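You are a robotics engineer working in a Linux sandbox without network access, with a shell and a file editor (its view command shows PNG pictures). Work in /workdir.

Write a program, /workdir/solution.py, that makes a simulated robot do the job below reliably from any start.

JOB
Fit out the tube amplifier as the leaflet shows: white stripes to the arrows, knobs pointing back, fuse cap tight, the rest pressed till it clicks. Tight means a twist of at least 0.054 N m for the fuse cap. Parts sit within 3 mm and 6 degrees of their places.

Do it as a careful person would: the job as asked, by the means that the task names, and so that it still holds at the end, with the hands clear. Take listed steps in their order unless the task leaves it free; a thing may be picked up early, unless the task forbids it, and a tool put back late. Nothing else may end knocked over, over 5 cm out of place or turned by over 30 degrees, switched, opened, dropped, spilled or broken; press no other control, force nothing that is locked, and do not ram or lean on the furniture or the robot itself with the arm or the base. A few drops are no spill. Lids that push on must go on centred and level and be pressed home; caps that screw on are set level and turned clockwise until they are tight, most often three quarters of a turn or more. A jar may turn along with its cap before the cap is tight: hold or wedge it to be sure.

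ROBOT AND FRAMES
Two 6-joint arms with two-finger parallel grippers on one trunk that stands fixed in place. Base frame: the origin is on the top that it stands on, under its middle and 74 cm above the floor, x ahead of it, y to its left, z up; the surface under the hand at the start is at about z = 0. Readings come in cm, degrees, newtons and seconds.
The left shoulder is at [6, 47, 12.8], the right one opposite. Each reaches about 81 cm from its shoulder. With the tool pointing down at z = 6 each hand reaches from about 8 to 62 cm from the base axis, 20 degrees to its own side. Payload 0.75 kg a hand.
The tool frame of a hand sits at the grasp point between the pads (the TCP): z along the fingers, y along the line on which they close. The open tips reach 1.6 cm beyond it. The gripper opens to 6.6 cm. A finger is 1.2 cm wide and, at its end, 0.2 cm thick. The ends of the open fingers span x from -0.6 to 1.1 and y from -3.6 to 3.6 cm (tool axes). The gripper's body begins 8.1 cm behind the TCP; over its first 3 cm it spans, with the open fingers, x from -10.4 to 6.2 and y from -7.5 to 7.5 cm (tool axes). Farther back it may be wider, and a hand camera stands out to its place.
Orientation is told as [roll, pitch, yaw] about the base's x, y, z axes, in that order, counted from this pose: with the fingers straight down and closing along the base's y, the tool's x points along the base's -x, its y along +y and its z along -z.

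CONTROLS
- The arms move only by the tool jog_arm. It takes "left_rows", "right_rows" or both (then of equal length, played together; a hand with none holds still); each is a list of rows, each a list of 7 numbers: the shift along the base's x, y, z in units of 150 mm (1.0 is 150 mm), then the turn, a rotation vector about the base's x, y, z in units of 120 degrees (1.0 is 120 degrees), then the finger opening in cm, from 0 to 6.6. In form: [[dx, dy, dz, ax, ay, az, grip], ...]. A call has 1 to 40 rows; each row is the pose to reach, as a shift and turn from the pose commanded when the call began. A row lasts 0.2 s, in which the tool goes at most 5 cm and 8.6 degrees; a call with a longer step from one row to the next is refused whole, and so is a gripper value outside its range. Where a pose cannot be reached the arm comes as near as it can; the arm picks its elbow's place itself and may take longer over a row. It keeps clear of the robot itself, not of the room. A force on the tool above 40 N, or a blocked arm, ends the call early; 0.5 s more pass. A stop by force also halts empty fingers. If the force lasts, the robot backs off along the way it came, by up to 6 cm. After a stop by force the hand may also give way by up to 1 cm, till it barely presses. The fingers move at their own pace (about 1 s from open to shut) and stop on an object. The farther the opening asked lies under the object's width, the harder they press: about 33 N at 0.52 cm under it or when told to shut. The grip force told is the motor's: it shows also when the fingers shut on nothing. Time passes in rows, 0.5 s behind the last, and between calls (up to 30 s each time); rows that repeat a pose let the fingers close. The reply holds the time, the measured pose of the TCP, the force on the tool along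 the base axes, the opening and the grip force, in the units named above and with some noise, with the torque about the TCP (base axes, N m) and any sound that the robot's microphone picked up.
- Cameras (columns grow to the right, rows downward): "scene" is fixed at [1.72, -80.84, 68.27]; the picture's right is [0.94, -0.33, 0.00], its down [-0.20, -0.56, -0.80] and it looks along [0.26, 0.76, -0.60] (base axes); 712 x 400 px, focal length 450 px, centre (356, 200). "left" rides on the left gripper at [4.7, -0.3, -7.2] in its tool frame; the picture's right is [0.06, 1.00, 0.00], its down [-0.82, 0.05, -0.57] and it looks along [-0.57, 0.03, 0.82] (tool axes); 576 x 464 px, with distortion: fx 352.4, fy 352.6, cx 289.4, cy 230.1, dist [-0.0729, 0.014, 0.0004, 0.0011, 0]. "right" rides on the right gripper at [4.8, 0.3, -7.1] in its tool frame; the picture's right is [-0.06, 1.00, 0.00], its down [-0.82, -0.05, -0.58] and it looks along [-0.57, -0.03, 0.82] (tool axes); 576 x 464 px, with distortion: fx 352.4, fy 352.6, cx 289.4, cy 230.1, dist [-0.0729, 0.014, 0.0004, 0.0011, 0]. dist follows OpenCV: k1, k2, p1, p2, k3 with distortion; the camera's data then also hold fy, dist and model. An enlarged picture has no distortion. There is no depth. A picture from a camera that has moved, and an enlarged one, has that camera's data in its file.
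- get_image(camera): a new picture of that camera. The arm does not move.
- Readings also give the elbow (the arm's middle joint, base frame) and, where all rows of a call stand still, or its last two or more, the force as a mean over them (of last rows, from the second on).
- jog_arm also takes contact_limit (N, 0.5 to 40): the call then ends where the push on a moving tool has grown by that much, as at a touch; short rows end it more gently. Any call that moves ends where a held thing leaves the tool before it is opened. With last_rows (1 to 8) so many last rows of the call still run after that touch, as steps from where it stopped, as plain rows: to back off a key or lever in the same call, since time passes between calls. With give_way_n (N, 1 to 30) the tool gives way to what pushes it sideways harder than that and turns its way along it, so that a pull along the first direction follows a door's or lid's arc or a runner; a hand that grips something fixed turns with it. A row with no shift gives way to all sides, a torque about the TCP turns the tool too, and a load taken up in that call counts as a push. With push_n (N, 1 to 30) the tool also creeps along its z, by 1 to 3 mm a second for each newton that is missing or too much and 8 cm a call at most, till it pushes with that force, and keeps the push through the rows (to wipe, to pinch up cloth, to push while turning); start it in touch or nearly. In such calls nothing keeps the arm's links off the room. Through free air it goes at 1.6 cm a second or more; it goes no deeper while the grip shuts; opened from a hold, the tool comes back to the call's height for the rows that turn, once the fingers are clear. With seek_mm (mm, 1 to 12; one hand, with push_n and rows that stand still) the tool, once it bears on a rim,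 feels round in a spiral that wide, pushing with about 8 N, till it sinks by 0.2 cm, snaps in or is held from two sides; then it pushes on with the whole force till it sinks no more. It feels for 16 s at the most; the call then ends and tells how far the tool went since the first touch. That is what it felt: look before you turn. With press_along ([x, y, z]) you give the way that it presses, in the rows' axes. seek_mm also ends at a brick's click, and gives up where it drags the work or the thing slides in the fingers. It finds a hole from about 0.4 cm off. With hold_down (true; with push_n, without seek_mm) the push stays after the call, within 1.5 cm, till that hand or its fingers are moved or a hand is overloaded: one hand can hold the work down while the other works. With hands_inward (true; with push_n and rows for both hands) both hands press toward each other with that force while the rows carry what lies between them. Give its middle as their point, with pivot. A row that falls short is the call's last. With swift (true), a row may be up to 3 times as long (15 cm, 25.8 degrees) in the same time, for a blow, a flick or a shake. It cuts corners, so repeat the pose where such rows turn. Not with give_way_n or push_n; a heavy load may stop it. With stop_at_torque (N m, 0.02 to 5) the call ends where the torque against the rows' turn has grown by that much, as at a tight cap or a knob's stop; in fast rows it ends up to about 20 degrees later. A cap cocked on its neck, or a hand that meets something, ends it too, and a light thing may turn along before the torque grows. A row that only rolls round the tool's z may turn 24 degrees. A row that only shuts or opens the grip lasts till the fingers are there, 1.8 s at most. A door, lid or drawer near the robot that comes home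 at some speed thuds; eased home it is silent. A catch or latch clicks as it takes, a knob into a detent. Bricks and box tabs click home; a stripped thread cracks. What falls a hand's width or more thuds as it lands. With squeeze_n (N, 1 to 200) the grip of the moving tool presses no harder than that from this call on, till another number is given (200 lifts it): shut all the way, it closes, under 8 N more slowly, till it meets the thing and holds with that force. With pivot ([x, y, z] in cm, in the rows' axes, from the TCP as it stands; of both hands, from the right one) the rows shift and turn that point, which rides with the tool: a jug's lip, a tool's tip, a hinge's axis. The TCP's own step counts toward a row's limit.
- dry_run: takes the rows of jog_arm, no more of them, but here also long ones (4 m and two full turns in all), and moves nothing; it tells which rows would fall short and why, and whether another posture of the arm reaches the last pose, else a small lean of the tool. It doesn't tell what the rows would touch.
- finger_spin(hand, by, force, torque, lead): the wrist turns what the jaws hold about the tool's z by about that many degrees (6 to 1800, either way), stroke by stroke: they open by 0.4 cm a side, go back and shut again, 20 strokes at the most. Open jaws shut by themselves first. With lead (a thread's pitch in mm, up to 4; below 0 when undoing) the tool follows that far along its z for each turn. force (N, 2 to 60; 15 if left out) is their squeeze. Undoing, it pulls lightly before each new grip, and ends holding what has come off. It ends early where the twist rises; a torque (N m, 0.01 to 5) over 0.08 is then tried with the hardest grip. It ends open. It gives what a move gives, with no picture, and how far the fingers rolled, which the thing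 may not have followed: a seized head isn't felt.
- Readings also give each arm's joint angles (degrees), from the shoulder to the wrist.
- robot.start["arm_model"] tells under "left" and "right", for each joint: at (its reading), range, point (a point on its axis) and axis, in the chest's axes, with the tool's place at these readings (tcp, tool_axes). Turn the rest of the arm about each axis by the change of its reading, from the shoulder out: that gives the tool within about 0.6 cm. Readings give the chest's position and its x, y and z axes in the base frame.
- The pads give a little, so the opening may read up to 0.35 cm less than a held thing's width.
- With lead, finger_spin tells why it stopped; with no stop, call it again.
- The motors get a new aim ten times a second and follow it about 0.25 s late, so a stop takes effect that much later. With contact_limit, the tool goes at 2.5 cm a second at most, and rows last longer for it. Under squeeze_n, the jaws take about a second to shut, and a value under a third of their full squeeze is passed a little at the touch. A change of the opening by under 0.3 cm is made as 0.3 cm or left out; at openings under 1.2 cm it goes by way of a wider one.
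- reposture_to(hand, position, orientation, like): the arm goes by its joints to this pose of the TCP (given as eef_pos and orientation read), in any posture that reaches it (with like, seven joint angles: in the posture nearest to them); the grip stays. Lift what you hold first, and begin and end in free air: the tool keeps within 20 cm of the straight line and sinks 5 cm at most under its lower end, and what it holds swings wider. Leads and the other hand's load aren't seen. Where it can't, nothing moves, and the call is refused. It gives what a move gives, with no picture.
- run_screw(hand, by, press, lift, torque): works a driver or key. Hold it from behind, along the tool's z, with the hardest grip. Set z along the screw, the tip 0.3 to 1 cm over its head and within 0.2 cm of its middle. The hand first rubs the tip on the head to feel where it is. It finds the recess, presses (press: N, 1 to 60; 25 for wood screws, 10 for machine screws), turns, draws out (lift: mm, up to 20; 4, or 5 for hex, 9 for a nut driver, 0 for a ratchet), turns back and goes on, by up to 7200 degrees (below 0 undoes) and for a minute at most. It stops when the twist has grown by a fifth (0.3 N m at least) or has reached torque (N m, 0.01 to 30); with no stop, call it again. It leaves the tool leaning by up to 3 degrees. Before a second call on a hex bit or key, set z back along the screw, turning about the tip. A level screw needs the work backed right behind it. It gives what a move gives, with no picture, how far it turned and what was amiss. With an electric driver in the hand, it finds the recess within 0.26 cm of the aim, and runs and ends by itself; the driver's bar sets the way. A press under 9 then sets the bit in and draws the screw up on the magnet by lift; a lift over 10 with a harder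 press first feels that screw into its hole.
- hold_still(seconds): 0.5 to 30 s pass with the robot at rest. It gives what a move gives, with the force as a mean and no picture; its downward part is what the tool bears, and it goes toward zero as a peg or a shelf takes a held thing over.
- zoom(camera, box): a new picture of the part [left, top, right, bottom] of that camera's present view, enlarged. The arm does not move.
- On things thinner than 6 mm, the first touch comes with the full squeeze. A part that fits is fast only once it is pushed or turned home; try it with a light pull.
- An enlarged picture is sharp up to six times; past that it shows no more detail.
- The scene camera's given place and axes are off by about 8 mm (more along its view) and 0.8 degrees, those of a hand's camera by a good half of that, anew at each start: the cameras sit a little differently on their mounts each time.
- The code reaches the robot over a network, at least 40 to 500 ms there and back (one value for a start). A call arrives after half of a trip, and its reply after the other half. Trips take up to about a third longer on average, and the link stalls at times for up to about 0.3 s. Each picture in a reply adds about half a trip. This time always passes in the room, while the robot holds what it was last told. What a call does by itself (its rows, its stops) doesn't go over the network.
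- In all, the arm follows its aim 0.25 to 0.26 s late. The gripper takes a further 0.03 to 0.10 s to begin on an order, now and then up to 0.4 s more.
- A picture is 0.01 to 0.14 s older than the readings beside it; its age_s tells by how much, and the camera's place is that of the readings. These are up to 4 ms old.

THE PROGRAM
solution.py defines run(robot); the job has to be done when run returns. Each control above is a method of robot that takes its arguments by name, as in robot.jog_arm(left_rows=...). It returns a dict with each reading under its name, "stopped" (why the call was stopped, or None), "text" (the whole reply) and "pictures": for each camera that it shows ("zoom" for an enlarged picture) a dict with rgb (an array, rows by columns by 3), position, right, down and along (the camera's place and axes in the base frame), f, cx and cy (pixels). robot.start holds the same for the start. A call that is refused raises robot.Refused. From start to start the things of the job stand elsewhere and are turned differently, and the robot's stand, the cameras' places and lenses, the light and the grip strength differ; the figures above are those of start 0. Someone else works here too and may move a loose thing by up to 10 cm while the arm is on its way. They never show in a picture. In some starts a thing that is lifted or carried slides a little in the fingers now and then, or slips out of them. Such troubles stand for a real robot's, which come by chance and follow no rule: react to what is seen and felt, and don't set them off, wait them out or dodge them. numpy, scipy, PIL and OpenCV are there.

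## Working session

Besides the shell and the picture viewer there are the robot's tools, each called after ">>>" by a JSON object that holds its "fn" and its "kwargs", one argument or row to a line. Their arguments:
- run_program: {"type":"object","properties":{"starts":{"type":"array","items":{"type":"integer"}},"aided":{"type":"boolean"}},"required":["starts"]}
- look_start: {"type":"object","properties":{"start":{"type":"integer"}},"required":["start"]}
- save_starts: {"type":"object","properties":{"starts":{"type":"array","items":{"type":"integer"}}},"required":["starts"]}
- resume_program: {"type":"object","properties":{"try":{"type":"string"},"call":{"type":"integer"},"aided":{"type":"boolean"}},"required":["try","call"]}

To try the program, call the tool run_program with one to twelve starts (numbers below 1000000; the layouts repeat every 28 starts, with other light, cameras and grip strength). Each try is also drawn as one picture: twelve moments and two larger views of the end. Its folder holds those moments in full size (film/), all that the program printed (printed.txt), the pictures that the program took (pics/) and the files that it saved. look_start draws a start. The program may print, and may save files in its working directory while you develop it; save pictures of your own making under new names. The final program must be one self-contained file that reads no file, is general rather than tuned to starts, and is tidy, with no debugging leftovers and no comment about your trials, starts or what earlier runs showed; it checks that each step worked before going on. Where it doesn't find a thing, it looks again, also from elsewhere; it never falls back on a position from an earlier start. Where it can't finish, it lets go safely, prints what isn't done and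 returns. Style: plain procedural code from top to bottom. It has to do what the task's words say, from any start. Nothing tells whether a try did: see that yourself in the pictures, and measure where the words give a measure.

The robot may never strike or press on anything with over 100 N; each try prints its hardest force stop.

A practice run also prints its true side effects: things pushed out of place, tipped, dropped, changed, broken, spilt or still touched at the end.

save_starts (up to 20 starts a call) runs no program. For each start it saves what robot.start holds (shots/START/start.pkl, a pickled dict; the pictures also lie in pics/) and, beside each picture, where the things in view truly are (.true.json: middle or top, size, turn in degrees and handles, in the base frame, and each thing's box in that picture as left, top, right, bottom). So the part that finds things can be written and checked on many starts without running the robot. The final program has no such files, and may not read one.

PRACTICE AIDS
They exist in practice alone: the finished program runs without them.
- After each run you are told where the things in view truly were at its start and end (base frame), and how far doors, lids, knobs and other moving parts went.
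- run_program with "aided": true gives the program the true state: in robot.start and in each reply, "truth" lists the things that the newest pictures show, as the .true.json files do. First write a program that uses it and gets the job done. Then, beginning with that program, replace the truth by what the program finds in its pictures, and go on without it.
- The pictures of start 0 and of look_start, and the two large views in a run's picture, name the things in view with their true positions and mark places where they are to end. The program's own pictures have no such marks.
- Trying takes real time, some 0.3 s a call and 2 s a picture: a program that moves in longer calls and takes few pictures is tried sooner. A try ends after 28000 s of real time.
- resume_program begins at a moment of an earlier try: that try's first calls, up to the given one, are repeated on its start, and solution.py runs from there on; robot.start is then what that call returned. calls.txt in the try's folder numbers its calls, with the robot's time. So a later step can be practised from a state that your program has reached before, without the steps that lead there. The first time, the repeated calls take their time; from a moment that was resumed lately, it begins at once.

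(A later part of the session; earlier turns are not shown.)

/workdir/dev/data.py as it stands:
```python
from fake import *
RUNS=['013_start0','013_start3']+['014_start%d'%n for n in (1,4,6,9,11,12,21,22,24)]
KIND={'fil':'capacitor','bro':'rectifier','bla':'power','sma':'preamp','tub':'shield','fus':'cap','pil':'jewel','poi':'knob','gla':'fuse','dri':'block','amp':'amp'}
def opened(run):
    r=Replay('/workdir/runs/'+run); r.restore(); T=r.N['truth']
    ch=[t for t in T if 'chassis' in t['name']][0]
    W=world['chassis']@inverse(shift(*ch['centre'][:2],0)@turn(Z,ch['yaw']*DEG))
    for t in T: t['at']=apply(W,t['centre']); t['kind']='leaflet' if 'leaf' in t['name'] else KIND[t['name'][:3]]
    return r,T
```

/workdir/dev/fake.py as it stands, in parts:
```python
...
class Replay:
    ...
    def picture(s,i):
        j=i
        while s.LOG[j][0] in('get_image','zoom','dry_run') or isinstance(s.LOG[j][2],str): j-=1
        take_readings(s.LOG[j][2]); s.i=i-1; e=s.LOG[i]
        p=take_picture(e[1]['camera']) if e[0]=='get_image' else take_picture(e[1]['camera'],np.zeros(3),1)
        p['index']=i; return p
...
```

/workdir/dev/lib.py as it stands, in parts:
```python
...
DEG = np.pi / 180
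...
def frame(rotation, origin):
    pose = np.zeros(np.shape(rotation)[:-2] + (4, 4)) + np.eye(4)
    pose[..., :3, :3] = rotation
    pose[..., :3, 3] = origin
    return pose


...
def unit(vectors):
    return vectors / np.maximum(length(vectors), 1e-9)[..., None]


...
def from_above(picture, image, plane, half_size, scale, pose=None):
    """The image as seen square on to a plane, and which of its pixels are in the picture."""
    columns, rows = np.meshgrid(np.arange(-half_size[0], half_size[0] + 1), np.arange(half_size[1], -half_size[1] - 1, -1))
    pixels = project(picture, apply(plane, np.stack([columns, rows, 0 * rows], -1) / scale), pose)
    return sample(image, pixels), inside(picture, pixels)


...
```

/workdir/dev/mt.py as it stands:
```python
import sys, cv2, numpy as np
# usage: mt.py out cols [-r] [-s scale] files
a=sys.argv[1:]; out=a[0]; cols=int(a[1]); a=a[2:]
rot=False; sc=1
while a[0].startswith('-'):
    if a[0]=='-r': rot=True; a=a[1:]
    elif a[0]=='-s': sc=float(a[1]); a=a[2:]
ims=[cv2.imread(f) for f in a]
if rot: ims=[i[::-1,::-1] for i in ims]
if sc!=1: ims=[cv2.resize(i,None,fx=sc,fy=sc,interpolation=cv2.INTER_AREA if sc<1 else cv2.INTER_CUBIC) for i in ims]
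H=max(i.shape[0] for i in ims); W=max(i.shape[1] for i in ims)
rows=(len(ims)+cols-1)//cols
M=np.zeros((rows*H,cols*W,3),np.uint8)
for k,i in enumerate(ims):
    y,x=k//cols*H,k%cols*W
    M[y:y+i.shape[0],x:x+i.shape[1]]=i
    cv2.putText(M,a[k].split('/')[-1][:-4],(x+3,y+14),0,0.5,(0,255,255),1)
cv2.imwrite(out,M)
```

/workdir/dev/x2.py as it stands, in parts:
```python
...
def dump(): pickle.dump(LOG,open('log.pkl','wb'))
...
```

View /workdir/start0/pics/000_scene.png

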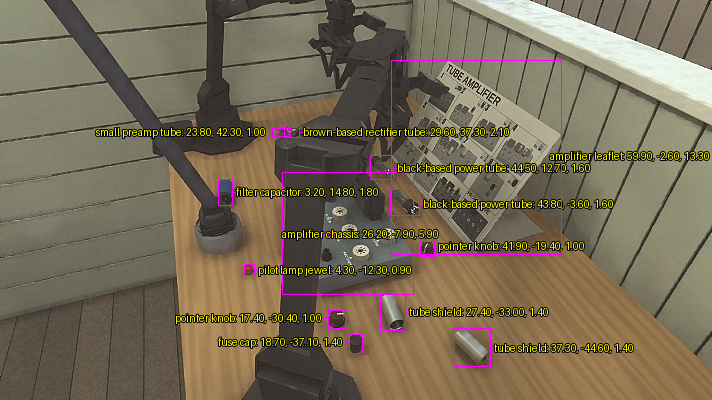

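View /workdir/view/lay.png

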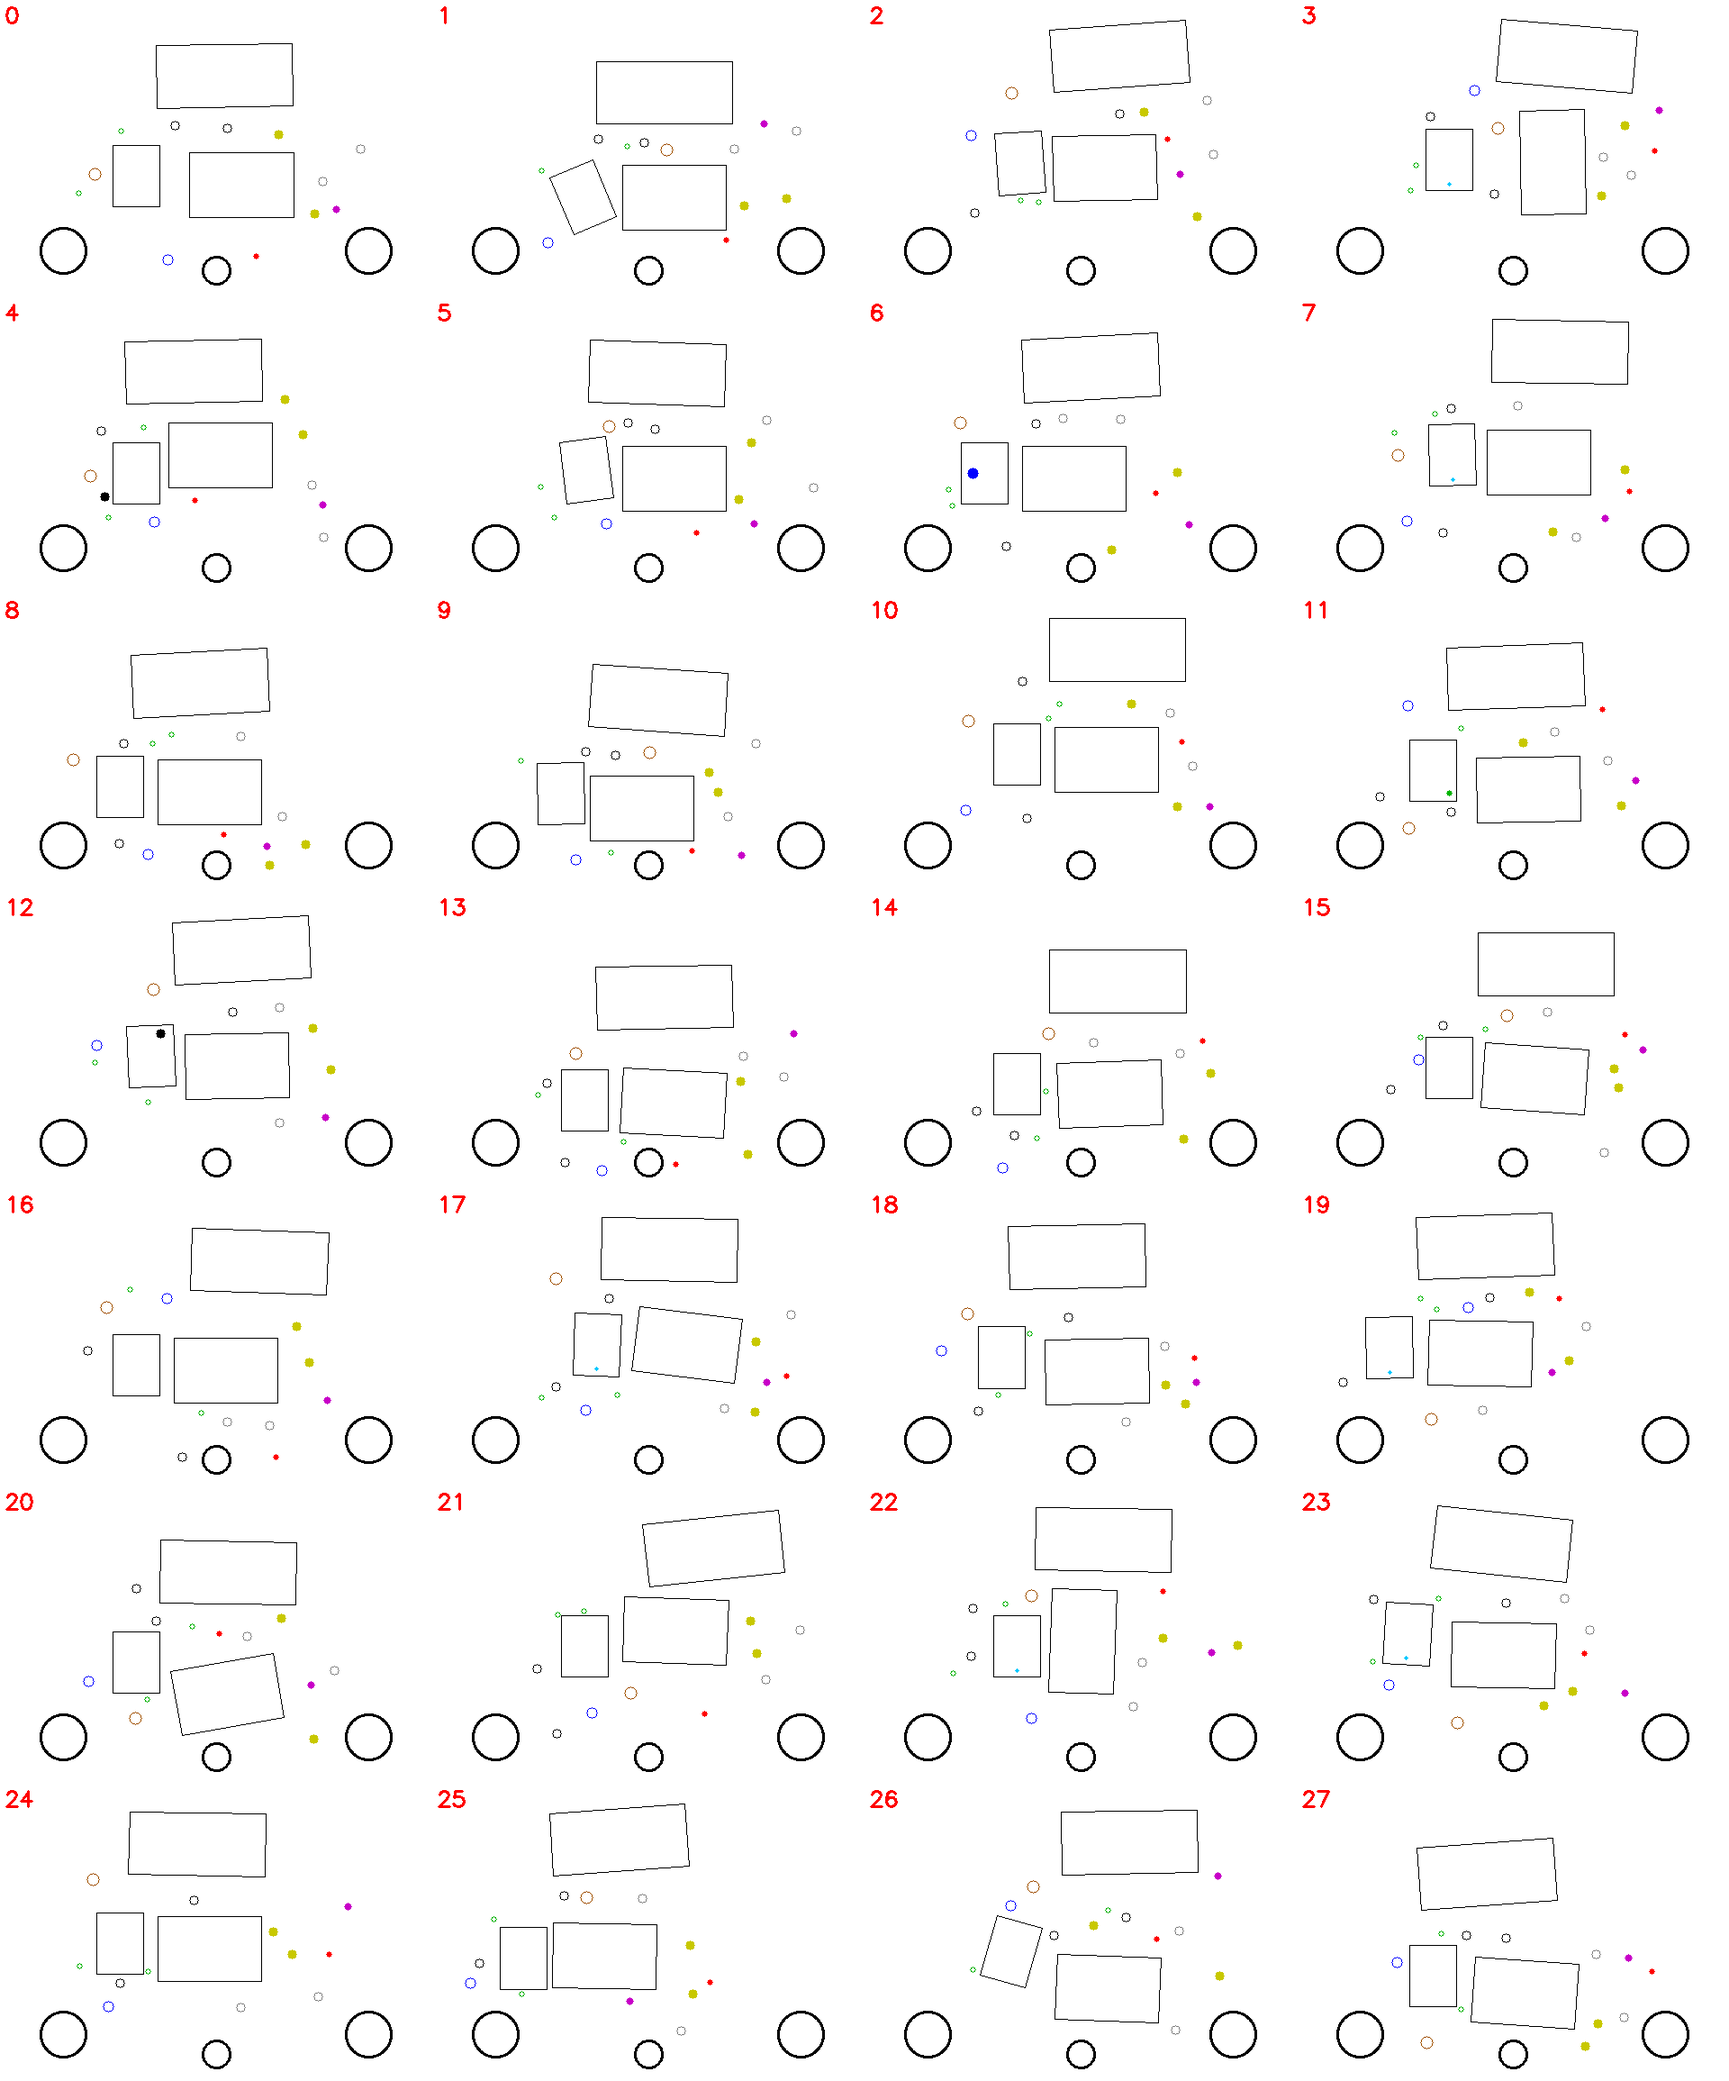

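```bash
cd /workdir && cat > dev/t17.py <<'EOF'
from data import *
import collections
by=collections.defaultdict(list)
for run in RUNS:
    r,T=opened(run)
    for key in ('close','oblique'):
        for i,t in r.N.get(key,[]):
            k='leaflet' if 'leaf' in t['name'] else KIND[t['name'][:3]]
            by[k,key].append((run,i,r.F[i],t))
for k,v in by.items(): print(k,len(v))
print(by['power','close'][0][3])
pickle.dump(dict(by),open('/workdir/dev/closeups.pkl','wb'))
import subprocess
fs=[by[k,key][j][2] for k in ('capacitor','rectifier','power','preamp','shield','cap','jewel','knob') for key,j in(('close',3),('oblique',1))]
subprocess.run(['python3','/workdir/dev/mt.py','/workdir/view/a.png','4','-s','0.75']+fs)
print(cv2.imread(fs[0]).shape)
EOF
cd dev && python3 t17.py
```

```text
('capacitor', 'close') 11
('fuse', 'close') 11
('power', 'close') 22
('preamp', 'close') 22
('rectifier', 'close') 11
('shield', 'close') 22
('knob', 'close') 22
('cap', 'close') 11
('jewel', 'close') 11
('capacitor', 'oblique') 9
('fuse', 'oblique') 9
('power', 'oblique') 18
('preamp', 'oblique') 18
('shield', 'oblique') 18
('knob', 'oblique') 18
('cap', 'oblique') 9
('rectifier', 'oblique') 9
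('jewel', 'oblique') 9
{'name': 'black-based power tube', 'centre': [44.5, 12.7, 1.6], 'size': [3.3, 3.3, 9.6], 'yaw': 1.0, 'tilt': 91, 'foot_top_z': [-0.4, 3.6]}
(461, 576, 3)
```

View /workdir/view/a.png

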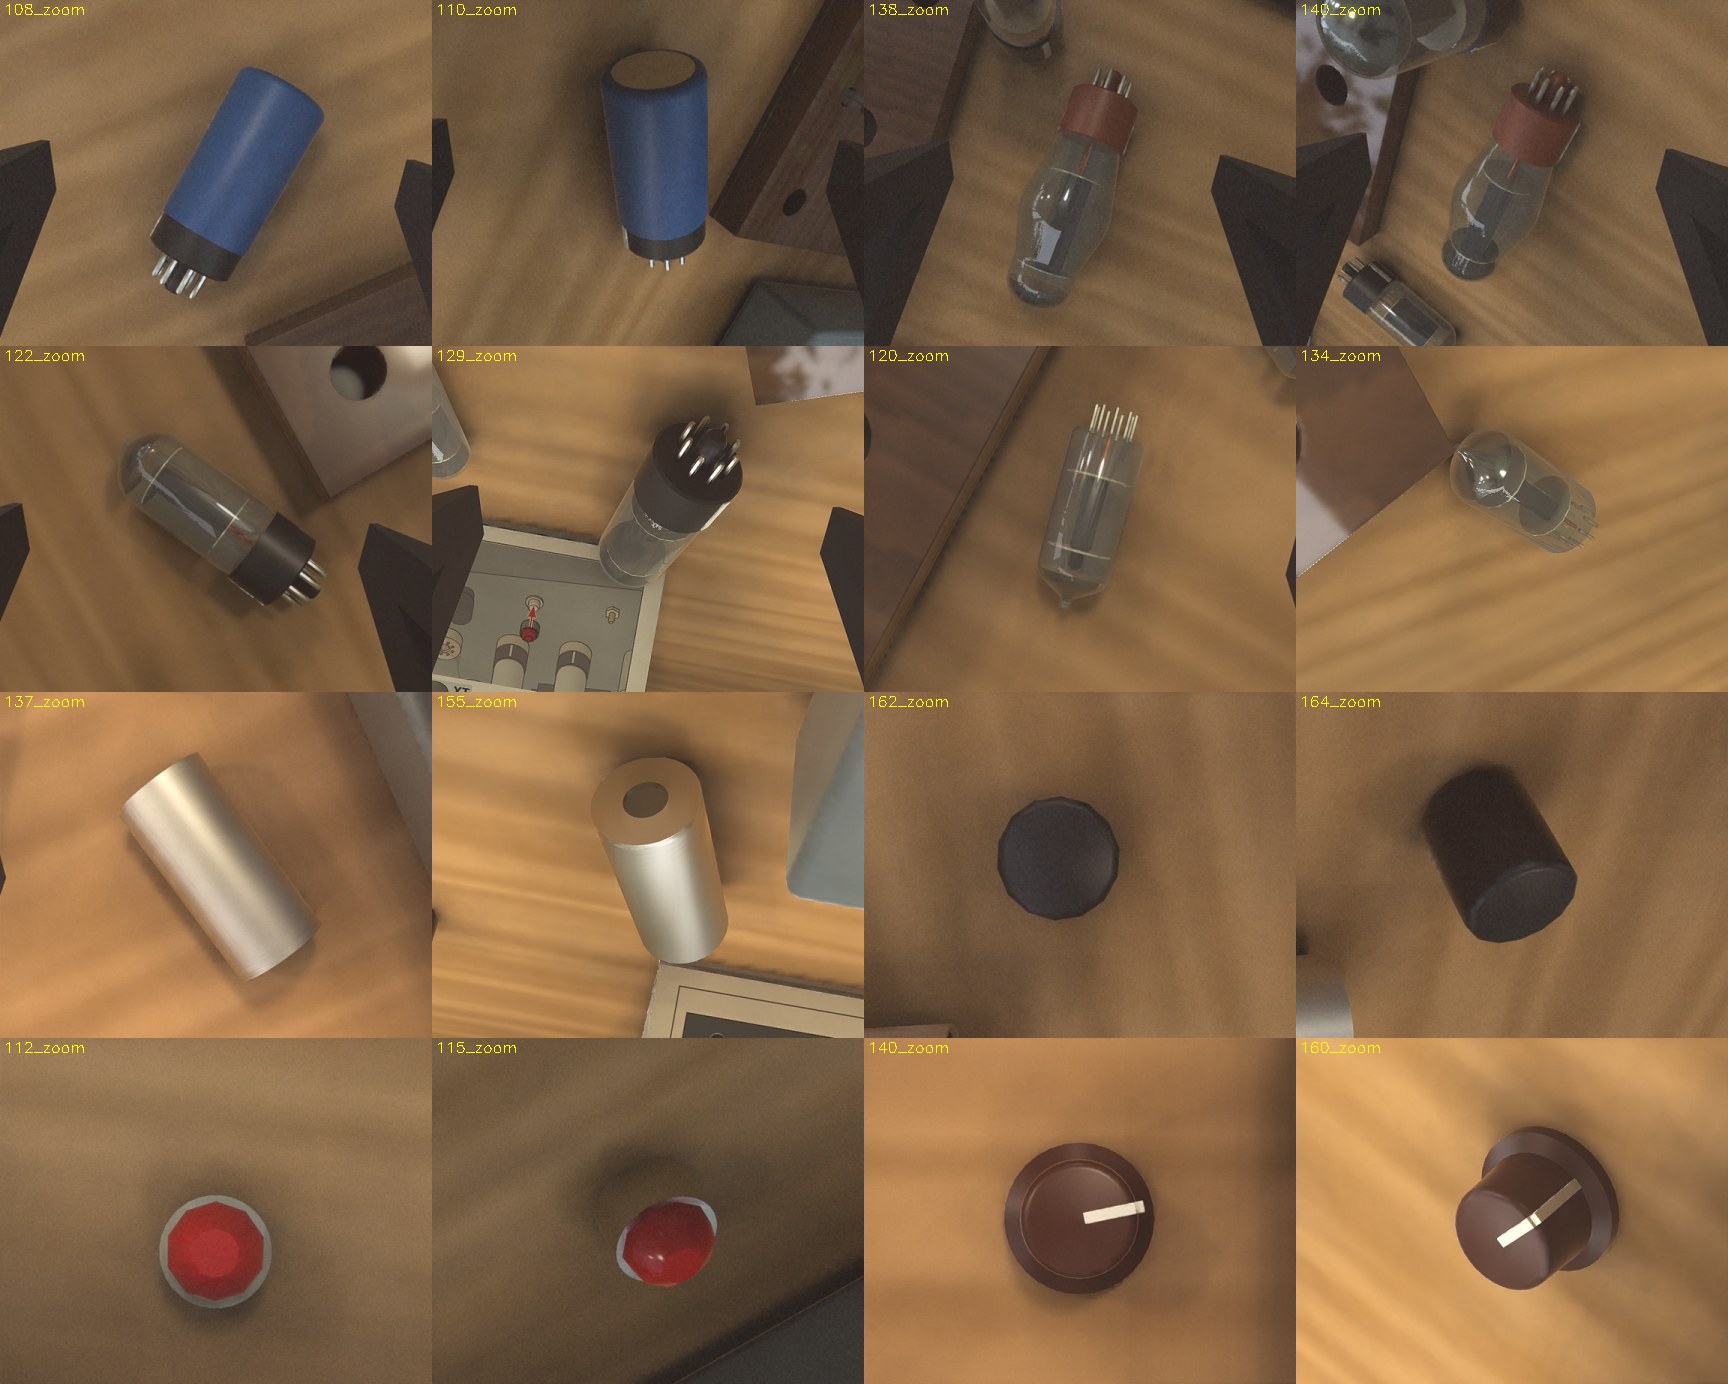

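```bash
cd /workdir && cat > dev/t18.py <<'EOF'
from data import *
out=[]
for kind,half,scale,runs in (('capacitor',(5,2.3),80,[3,5]),('rectifier',(6.7,2.7),60,[0,4]),('power',(5.7,2.2),70,[1,7]),('preamp',(3.3,1.4),120,[1,5]),('shield',(3.6,1.7),110,[1,5])):
    row=[]
    for j in runs:
        r,T=opened(RUNS[j])
        i,t=[(i,t) for i,t in r.N['close'] if KIND[t['name'][:3]]==kind and t['tilt']>60][0]
        p=r.picture(i); at=[u for u in T if u['centre']==t['centre']][0]['at']
        a=(t['yaw']-90)*DEG; ax=np.array([np.cos(a)*np.sin(t['tilt']*DEG),np.sin(a)*np.sin(t['tilt']*DEG),np.cos(t['tilt']*DEG)])
        n=p['pose'][:3,3]-at; print(kind,t['yaw'],t['tilt'],t['centre'],'view along axis',(unit(n)@ax).round(2)); n=unit(n-(n@ax)*ax)
        pl=frame(np.c_[ax,np.cross(n,ax),n],at); H=(np.array(half)*scale).astype(int)
        im=from_above(p,p['rgb'],pl,H,scale)[0].copy(); im=np.clip(im*1.4,0,255).astype(np.uint8)
        for x in np.arange(-7,7.1,.5):
            c=int(H[0]+x*scale); cv2.line(im,(c,0),(c,12 if x%1 else 22),(0,255,0)); cv2.line(im,(c,H[1]-3),(c,H[1]+3),(0,255,0))
            if x%1==0: cv2.putText(im,str(int(x)),(c+2,30),0,.4,(0,255,0))
            c=int(H[1]+x*scale); cv2.line(im,(0,c),(12 if x%1 else 22,c),(0,255,0))
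        row.append(np.pad(im,((0,2),(0,830-im.shape[1]),(0,0))))
    out.append(np.hstack(row))
cv2.imwrite('/workdir/view/a.png',np.vstack(out)[:,:,::-1])
EOF
cd dev && python3 t18.py
```

```text
capacitor -146.0 90 [13.9, 19.1, 1.8] view along axis 0.01
capacitor 115.0 90 [1.6, 22.4, 1.8] view along axis 0.04
rectifier -75.0 84 [29.6, 37.3, 2.1] view along axis 0.09
rectifier 16.0 84 [44.7, 37.1, 2.1] view along axis 0.11
power 39.0 91 [23.4, 5.6, 1.6] view along axis 0.0
power -69.0 91 [46.3, -5.1, 1.6] view along axis -0.02
preamp 67.0 90 [24.7, 31.5, 1.0] view along axis 0.04
preamp -21.0 90 [3.7, 11.6, 1.0] view along axis -0.02
shield 141.0 90 [29.4, -36.5, 1.4] view along axis 0.01
shield 97.0 90 [37.4, -33.1, 1.4] view along axis 0.05
```

View /workdir/view/a.png

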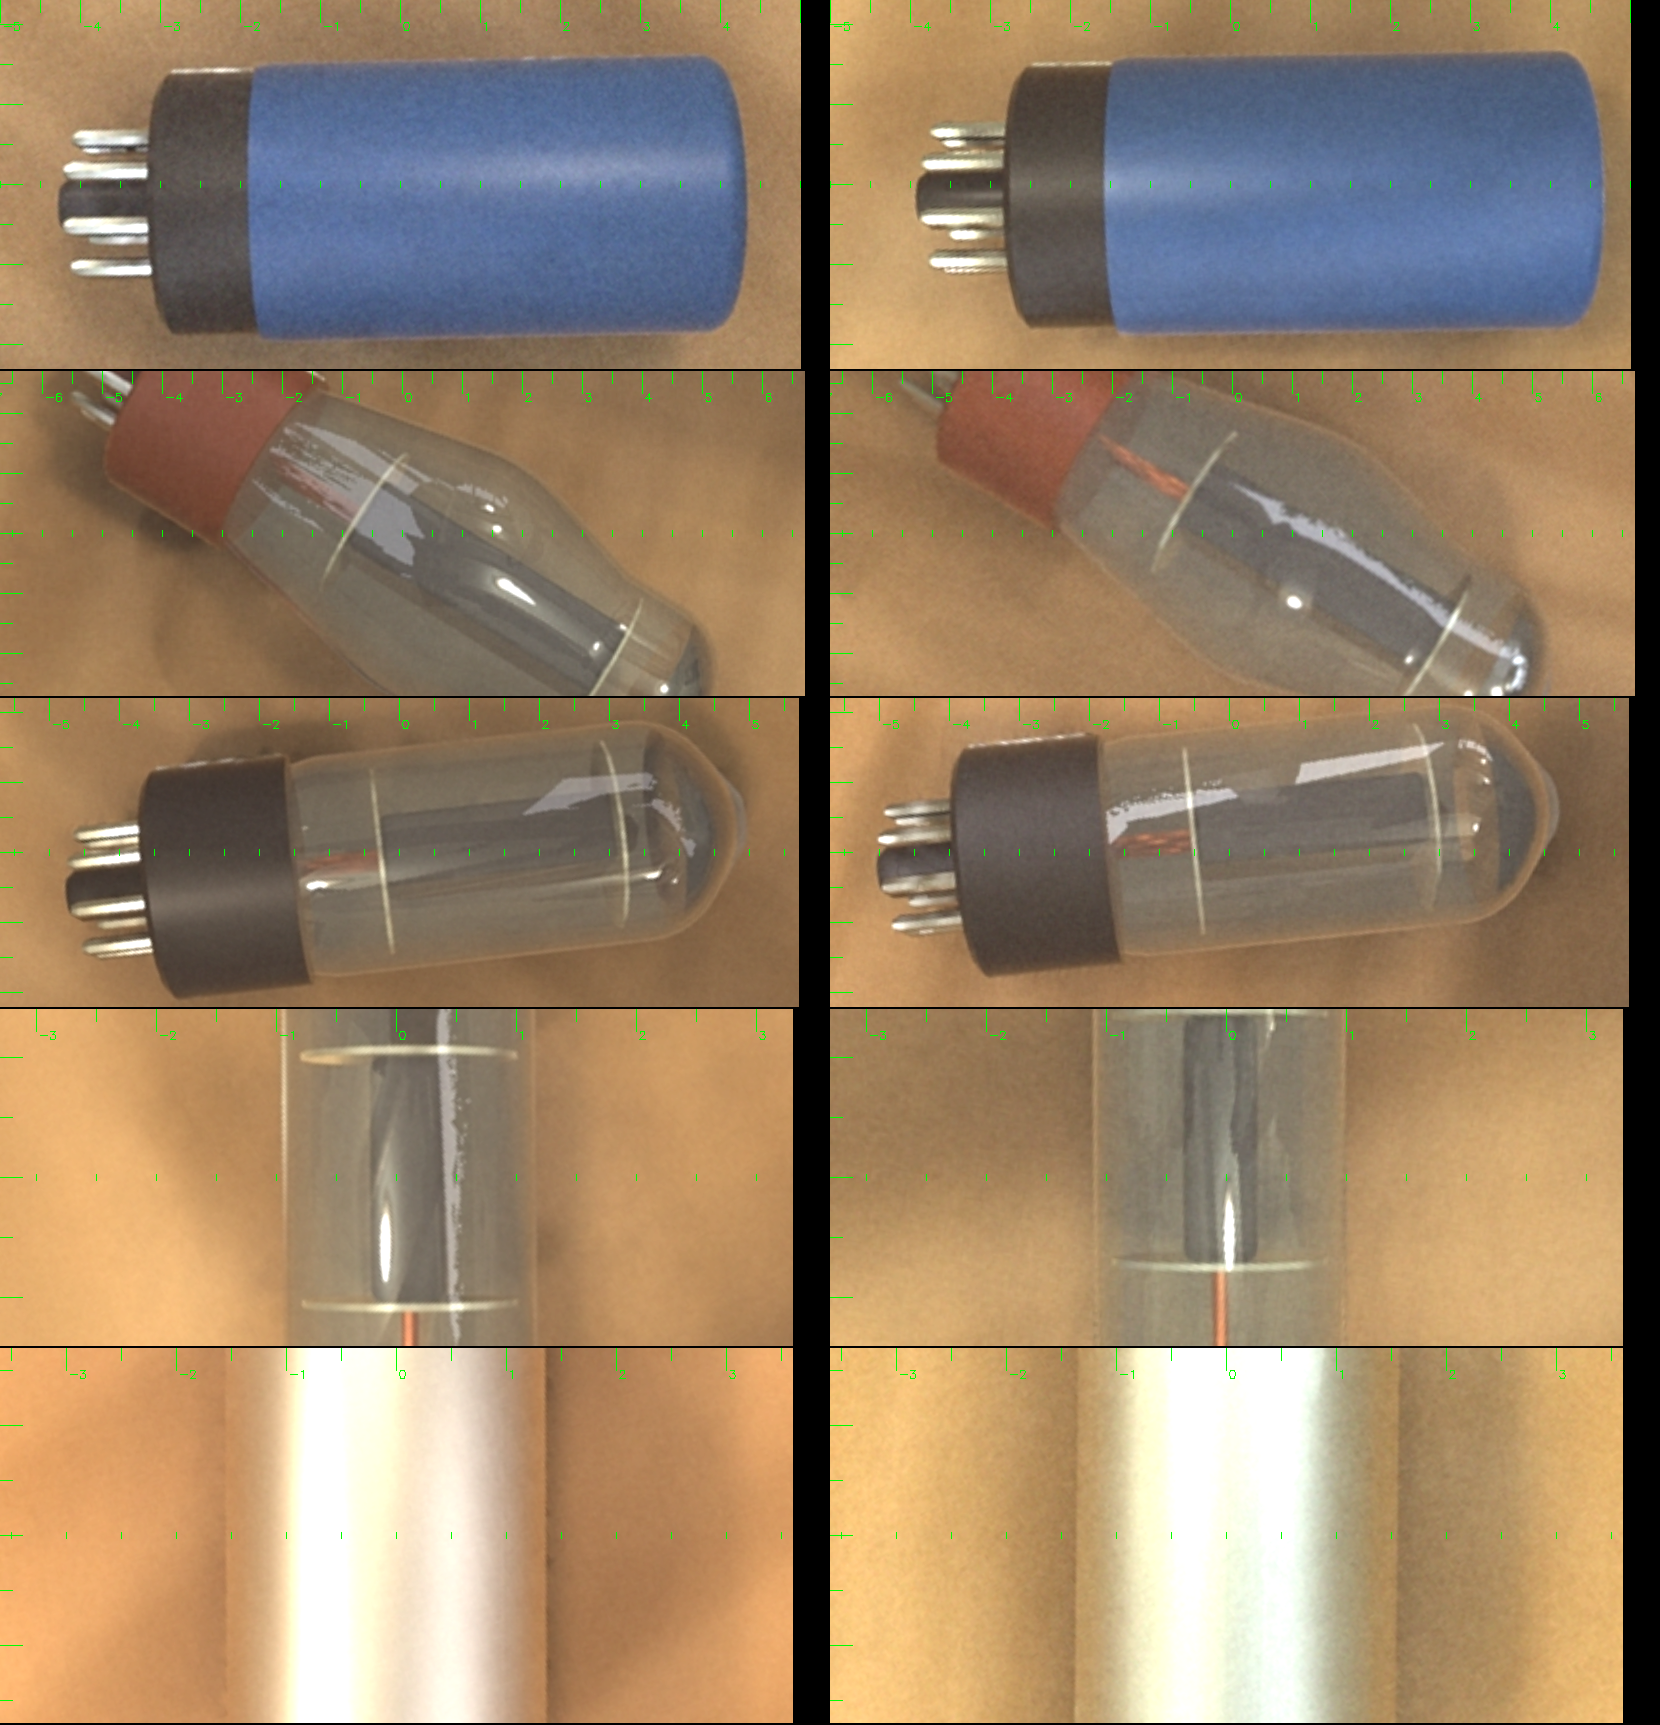

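```bash
cd /workdir && cat > dev/t19.py <<'EOF'
from data import *
out=[]
for j,idx in ((3,(0,3)),(7,(1,2)),(5,(7,9)),(10,(3,8))):
    r,T=opened(RUNS[j]); row=[]
    for k in idx:
        p=r.picture(list(r.F)[k]); L=np.log(cv2.GaussianBlur(p['rgb'].astype(np.float32),(0,0),.8)+6)
        u=L[...,0]-L[...,1]; v=L[...,1]-L[...,2]
        print(RUNS[j],k,np.median(u).round(2),np.median(v).round(2),np.median(L.mean(2)).round(2))
        f=np.stack([128+(u-np.median(u))*300,200+(v-np.median(v))*400,200+(v-np.median(v))*400],-1)
        row+=[p['rgb'],np.clip(f,0,255).astype(np.uint8)]
    out.append(np.hstack(row))
cv2.imwrite('/workdir/view/a.png',cv2.resize(np.vstack(out)[:,:,::-1],None,fx=.75,fy=.75,interpolation=cv2.INTER_AREA))
EOF
cd dev && python3 t19.py
```

```text
014_start4 0 0.14 0.13 4.26
014_start4 3 0.18 0.15 4.49
014_start12 1 0.27 0.26 4.6
014_start12 2 0.17 0.14 4.53
014_start9 7 0.18 0.38 4.96
014_start9 9 0.07 0.19 4.86
014_start24 3 0.25 0.22 4.53
014_start24 8 0.25 0.41 4.63
```

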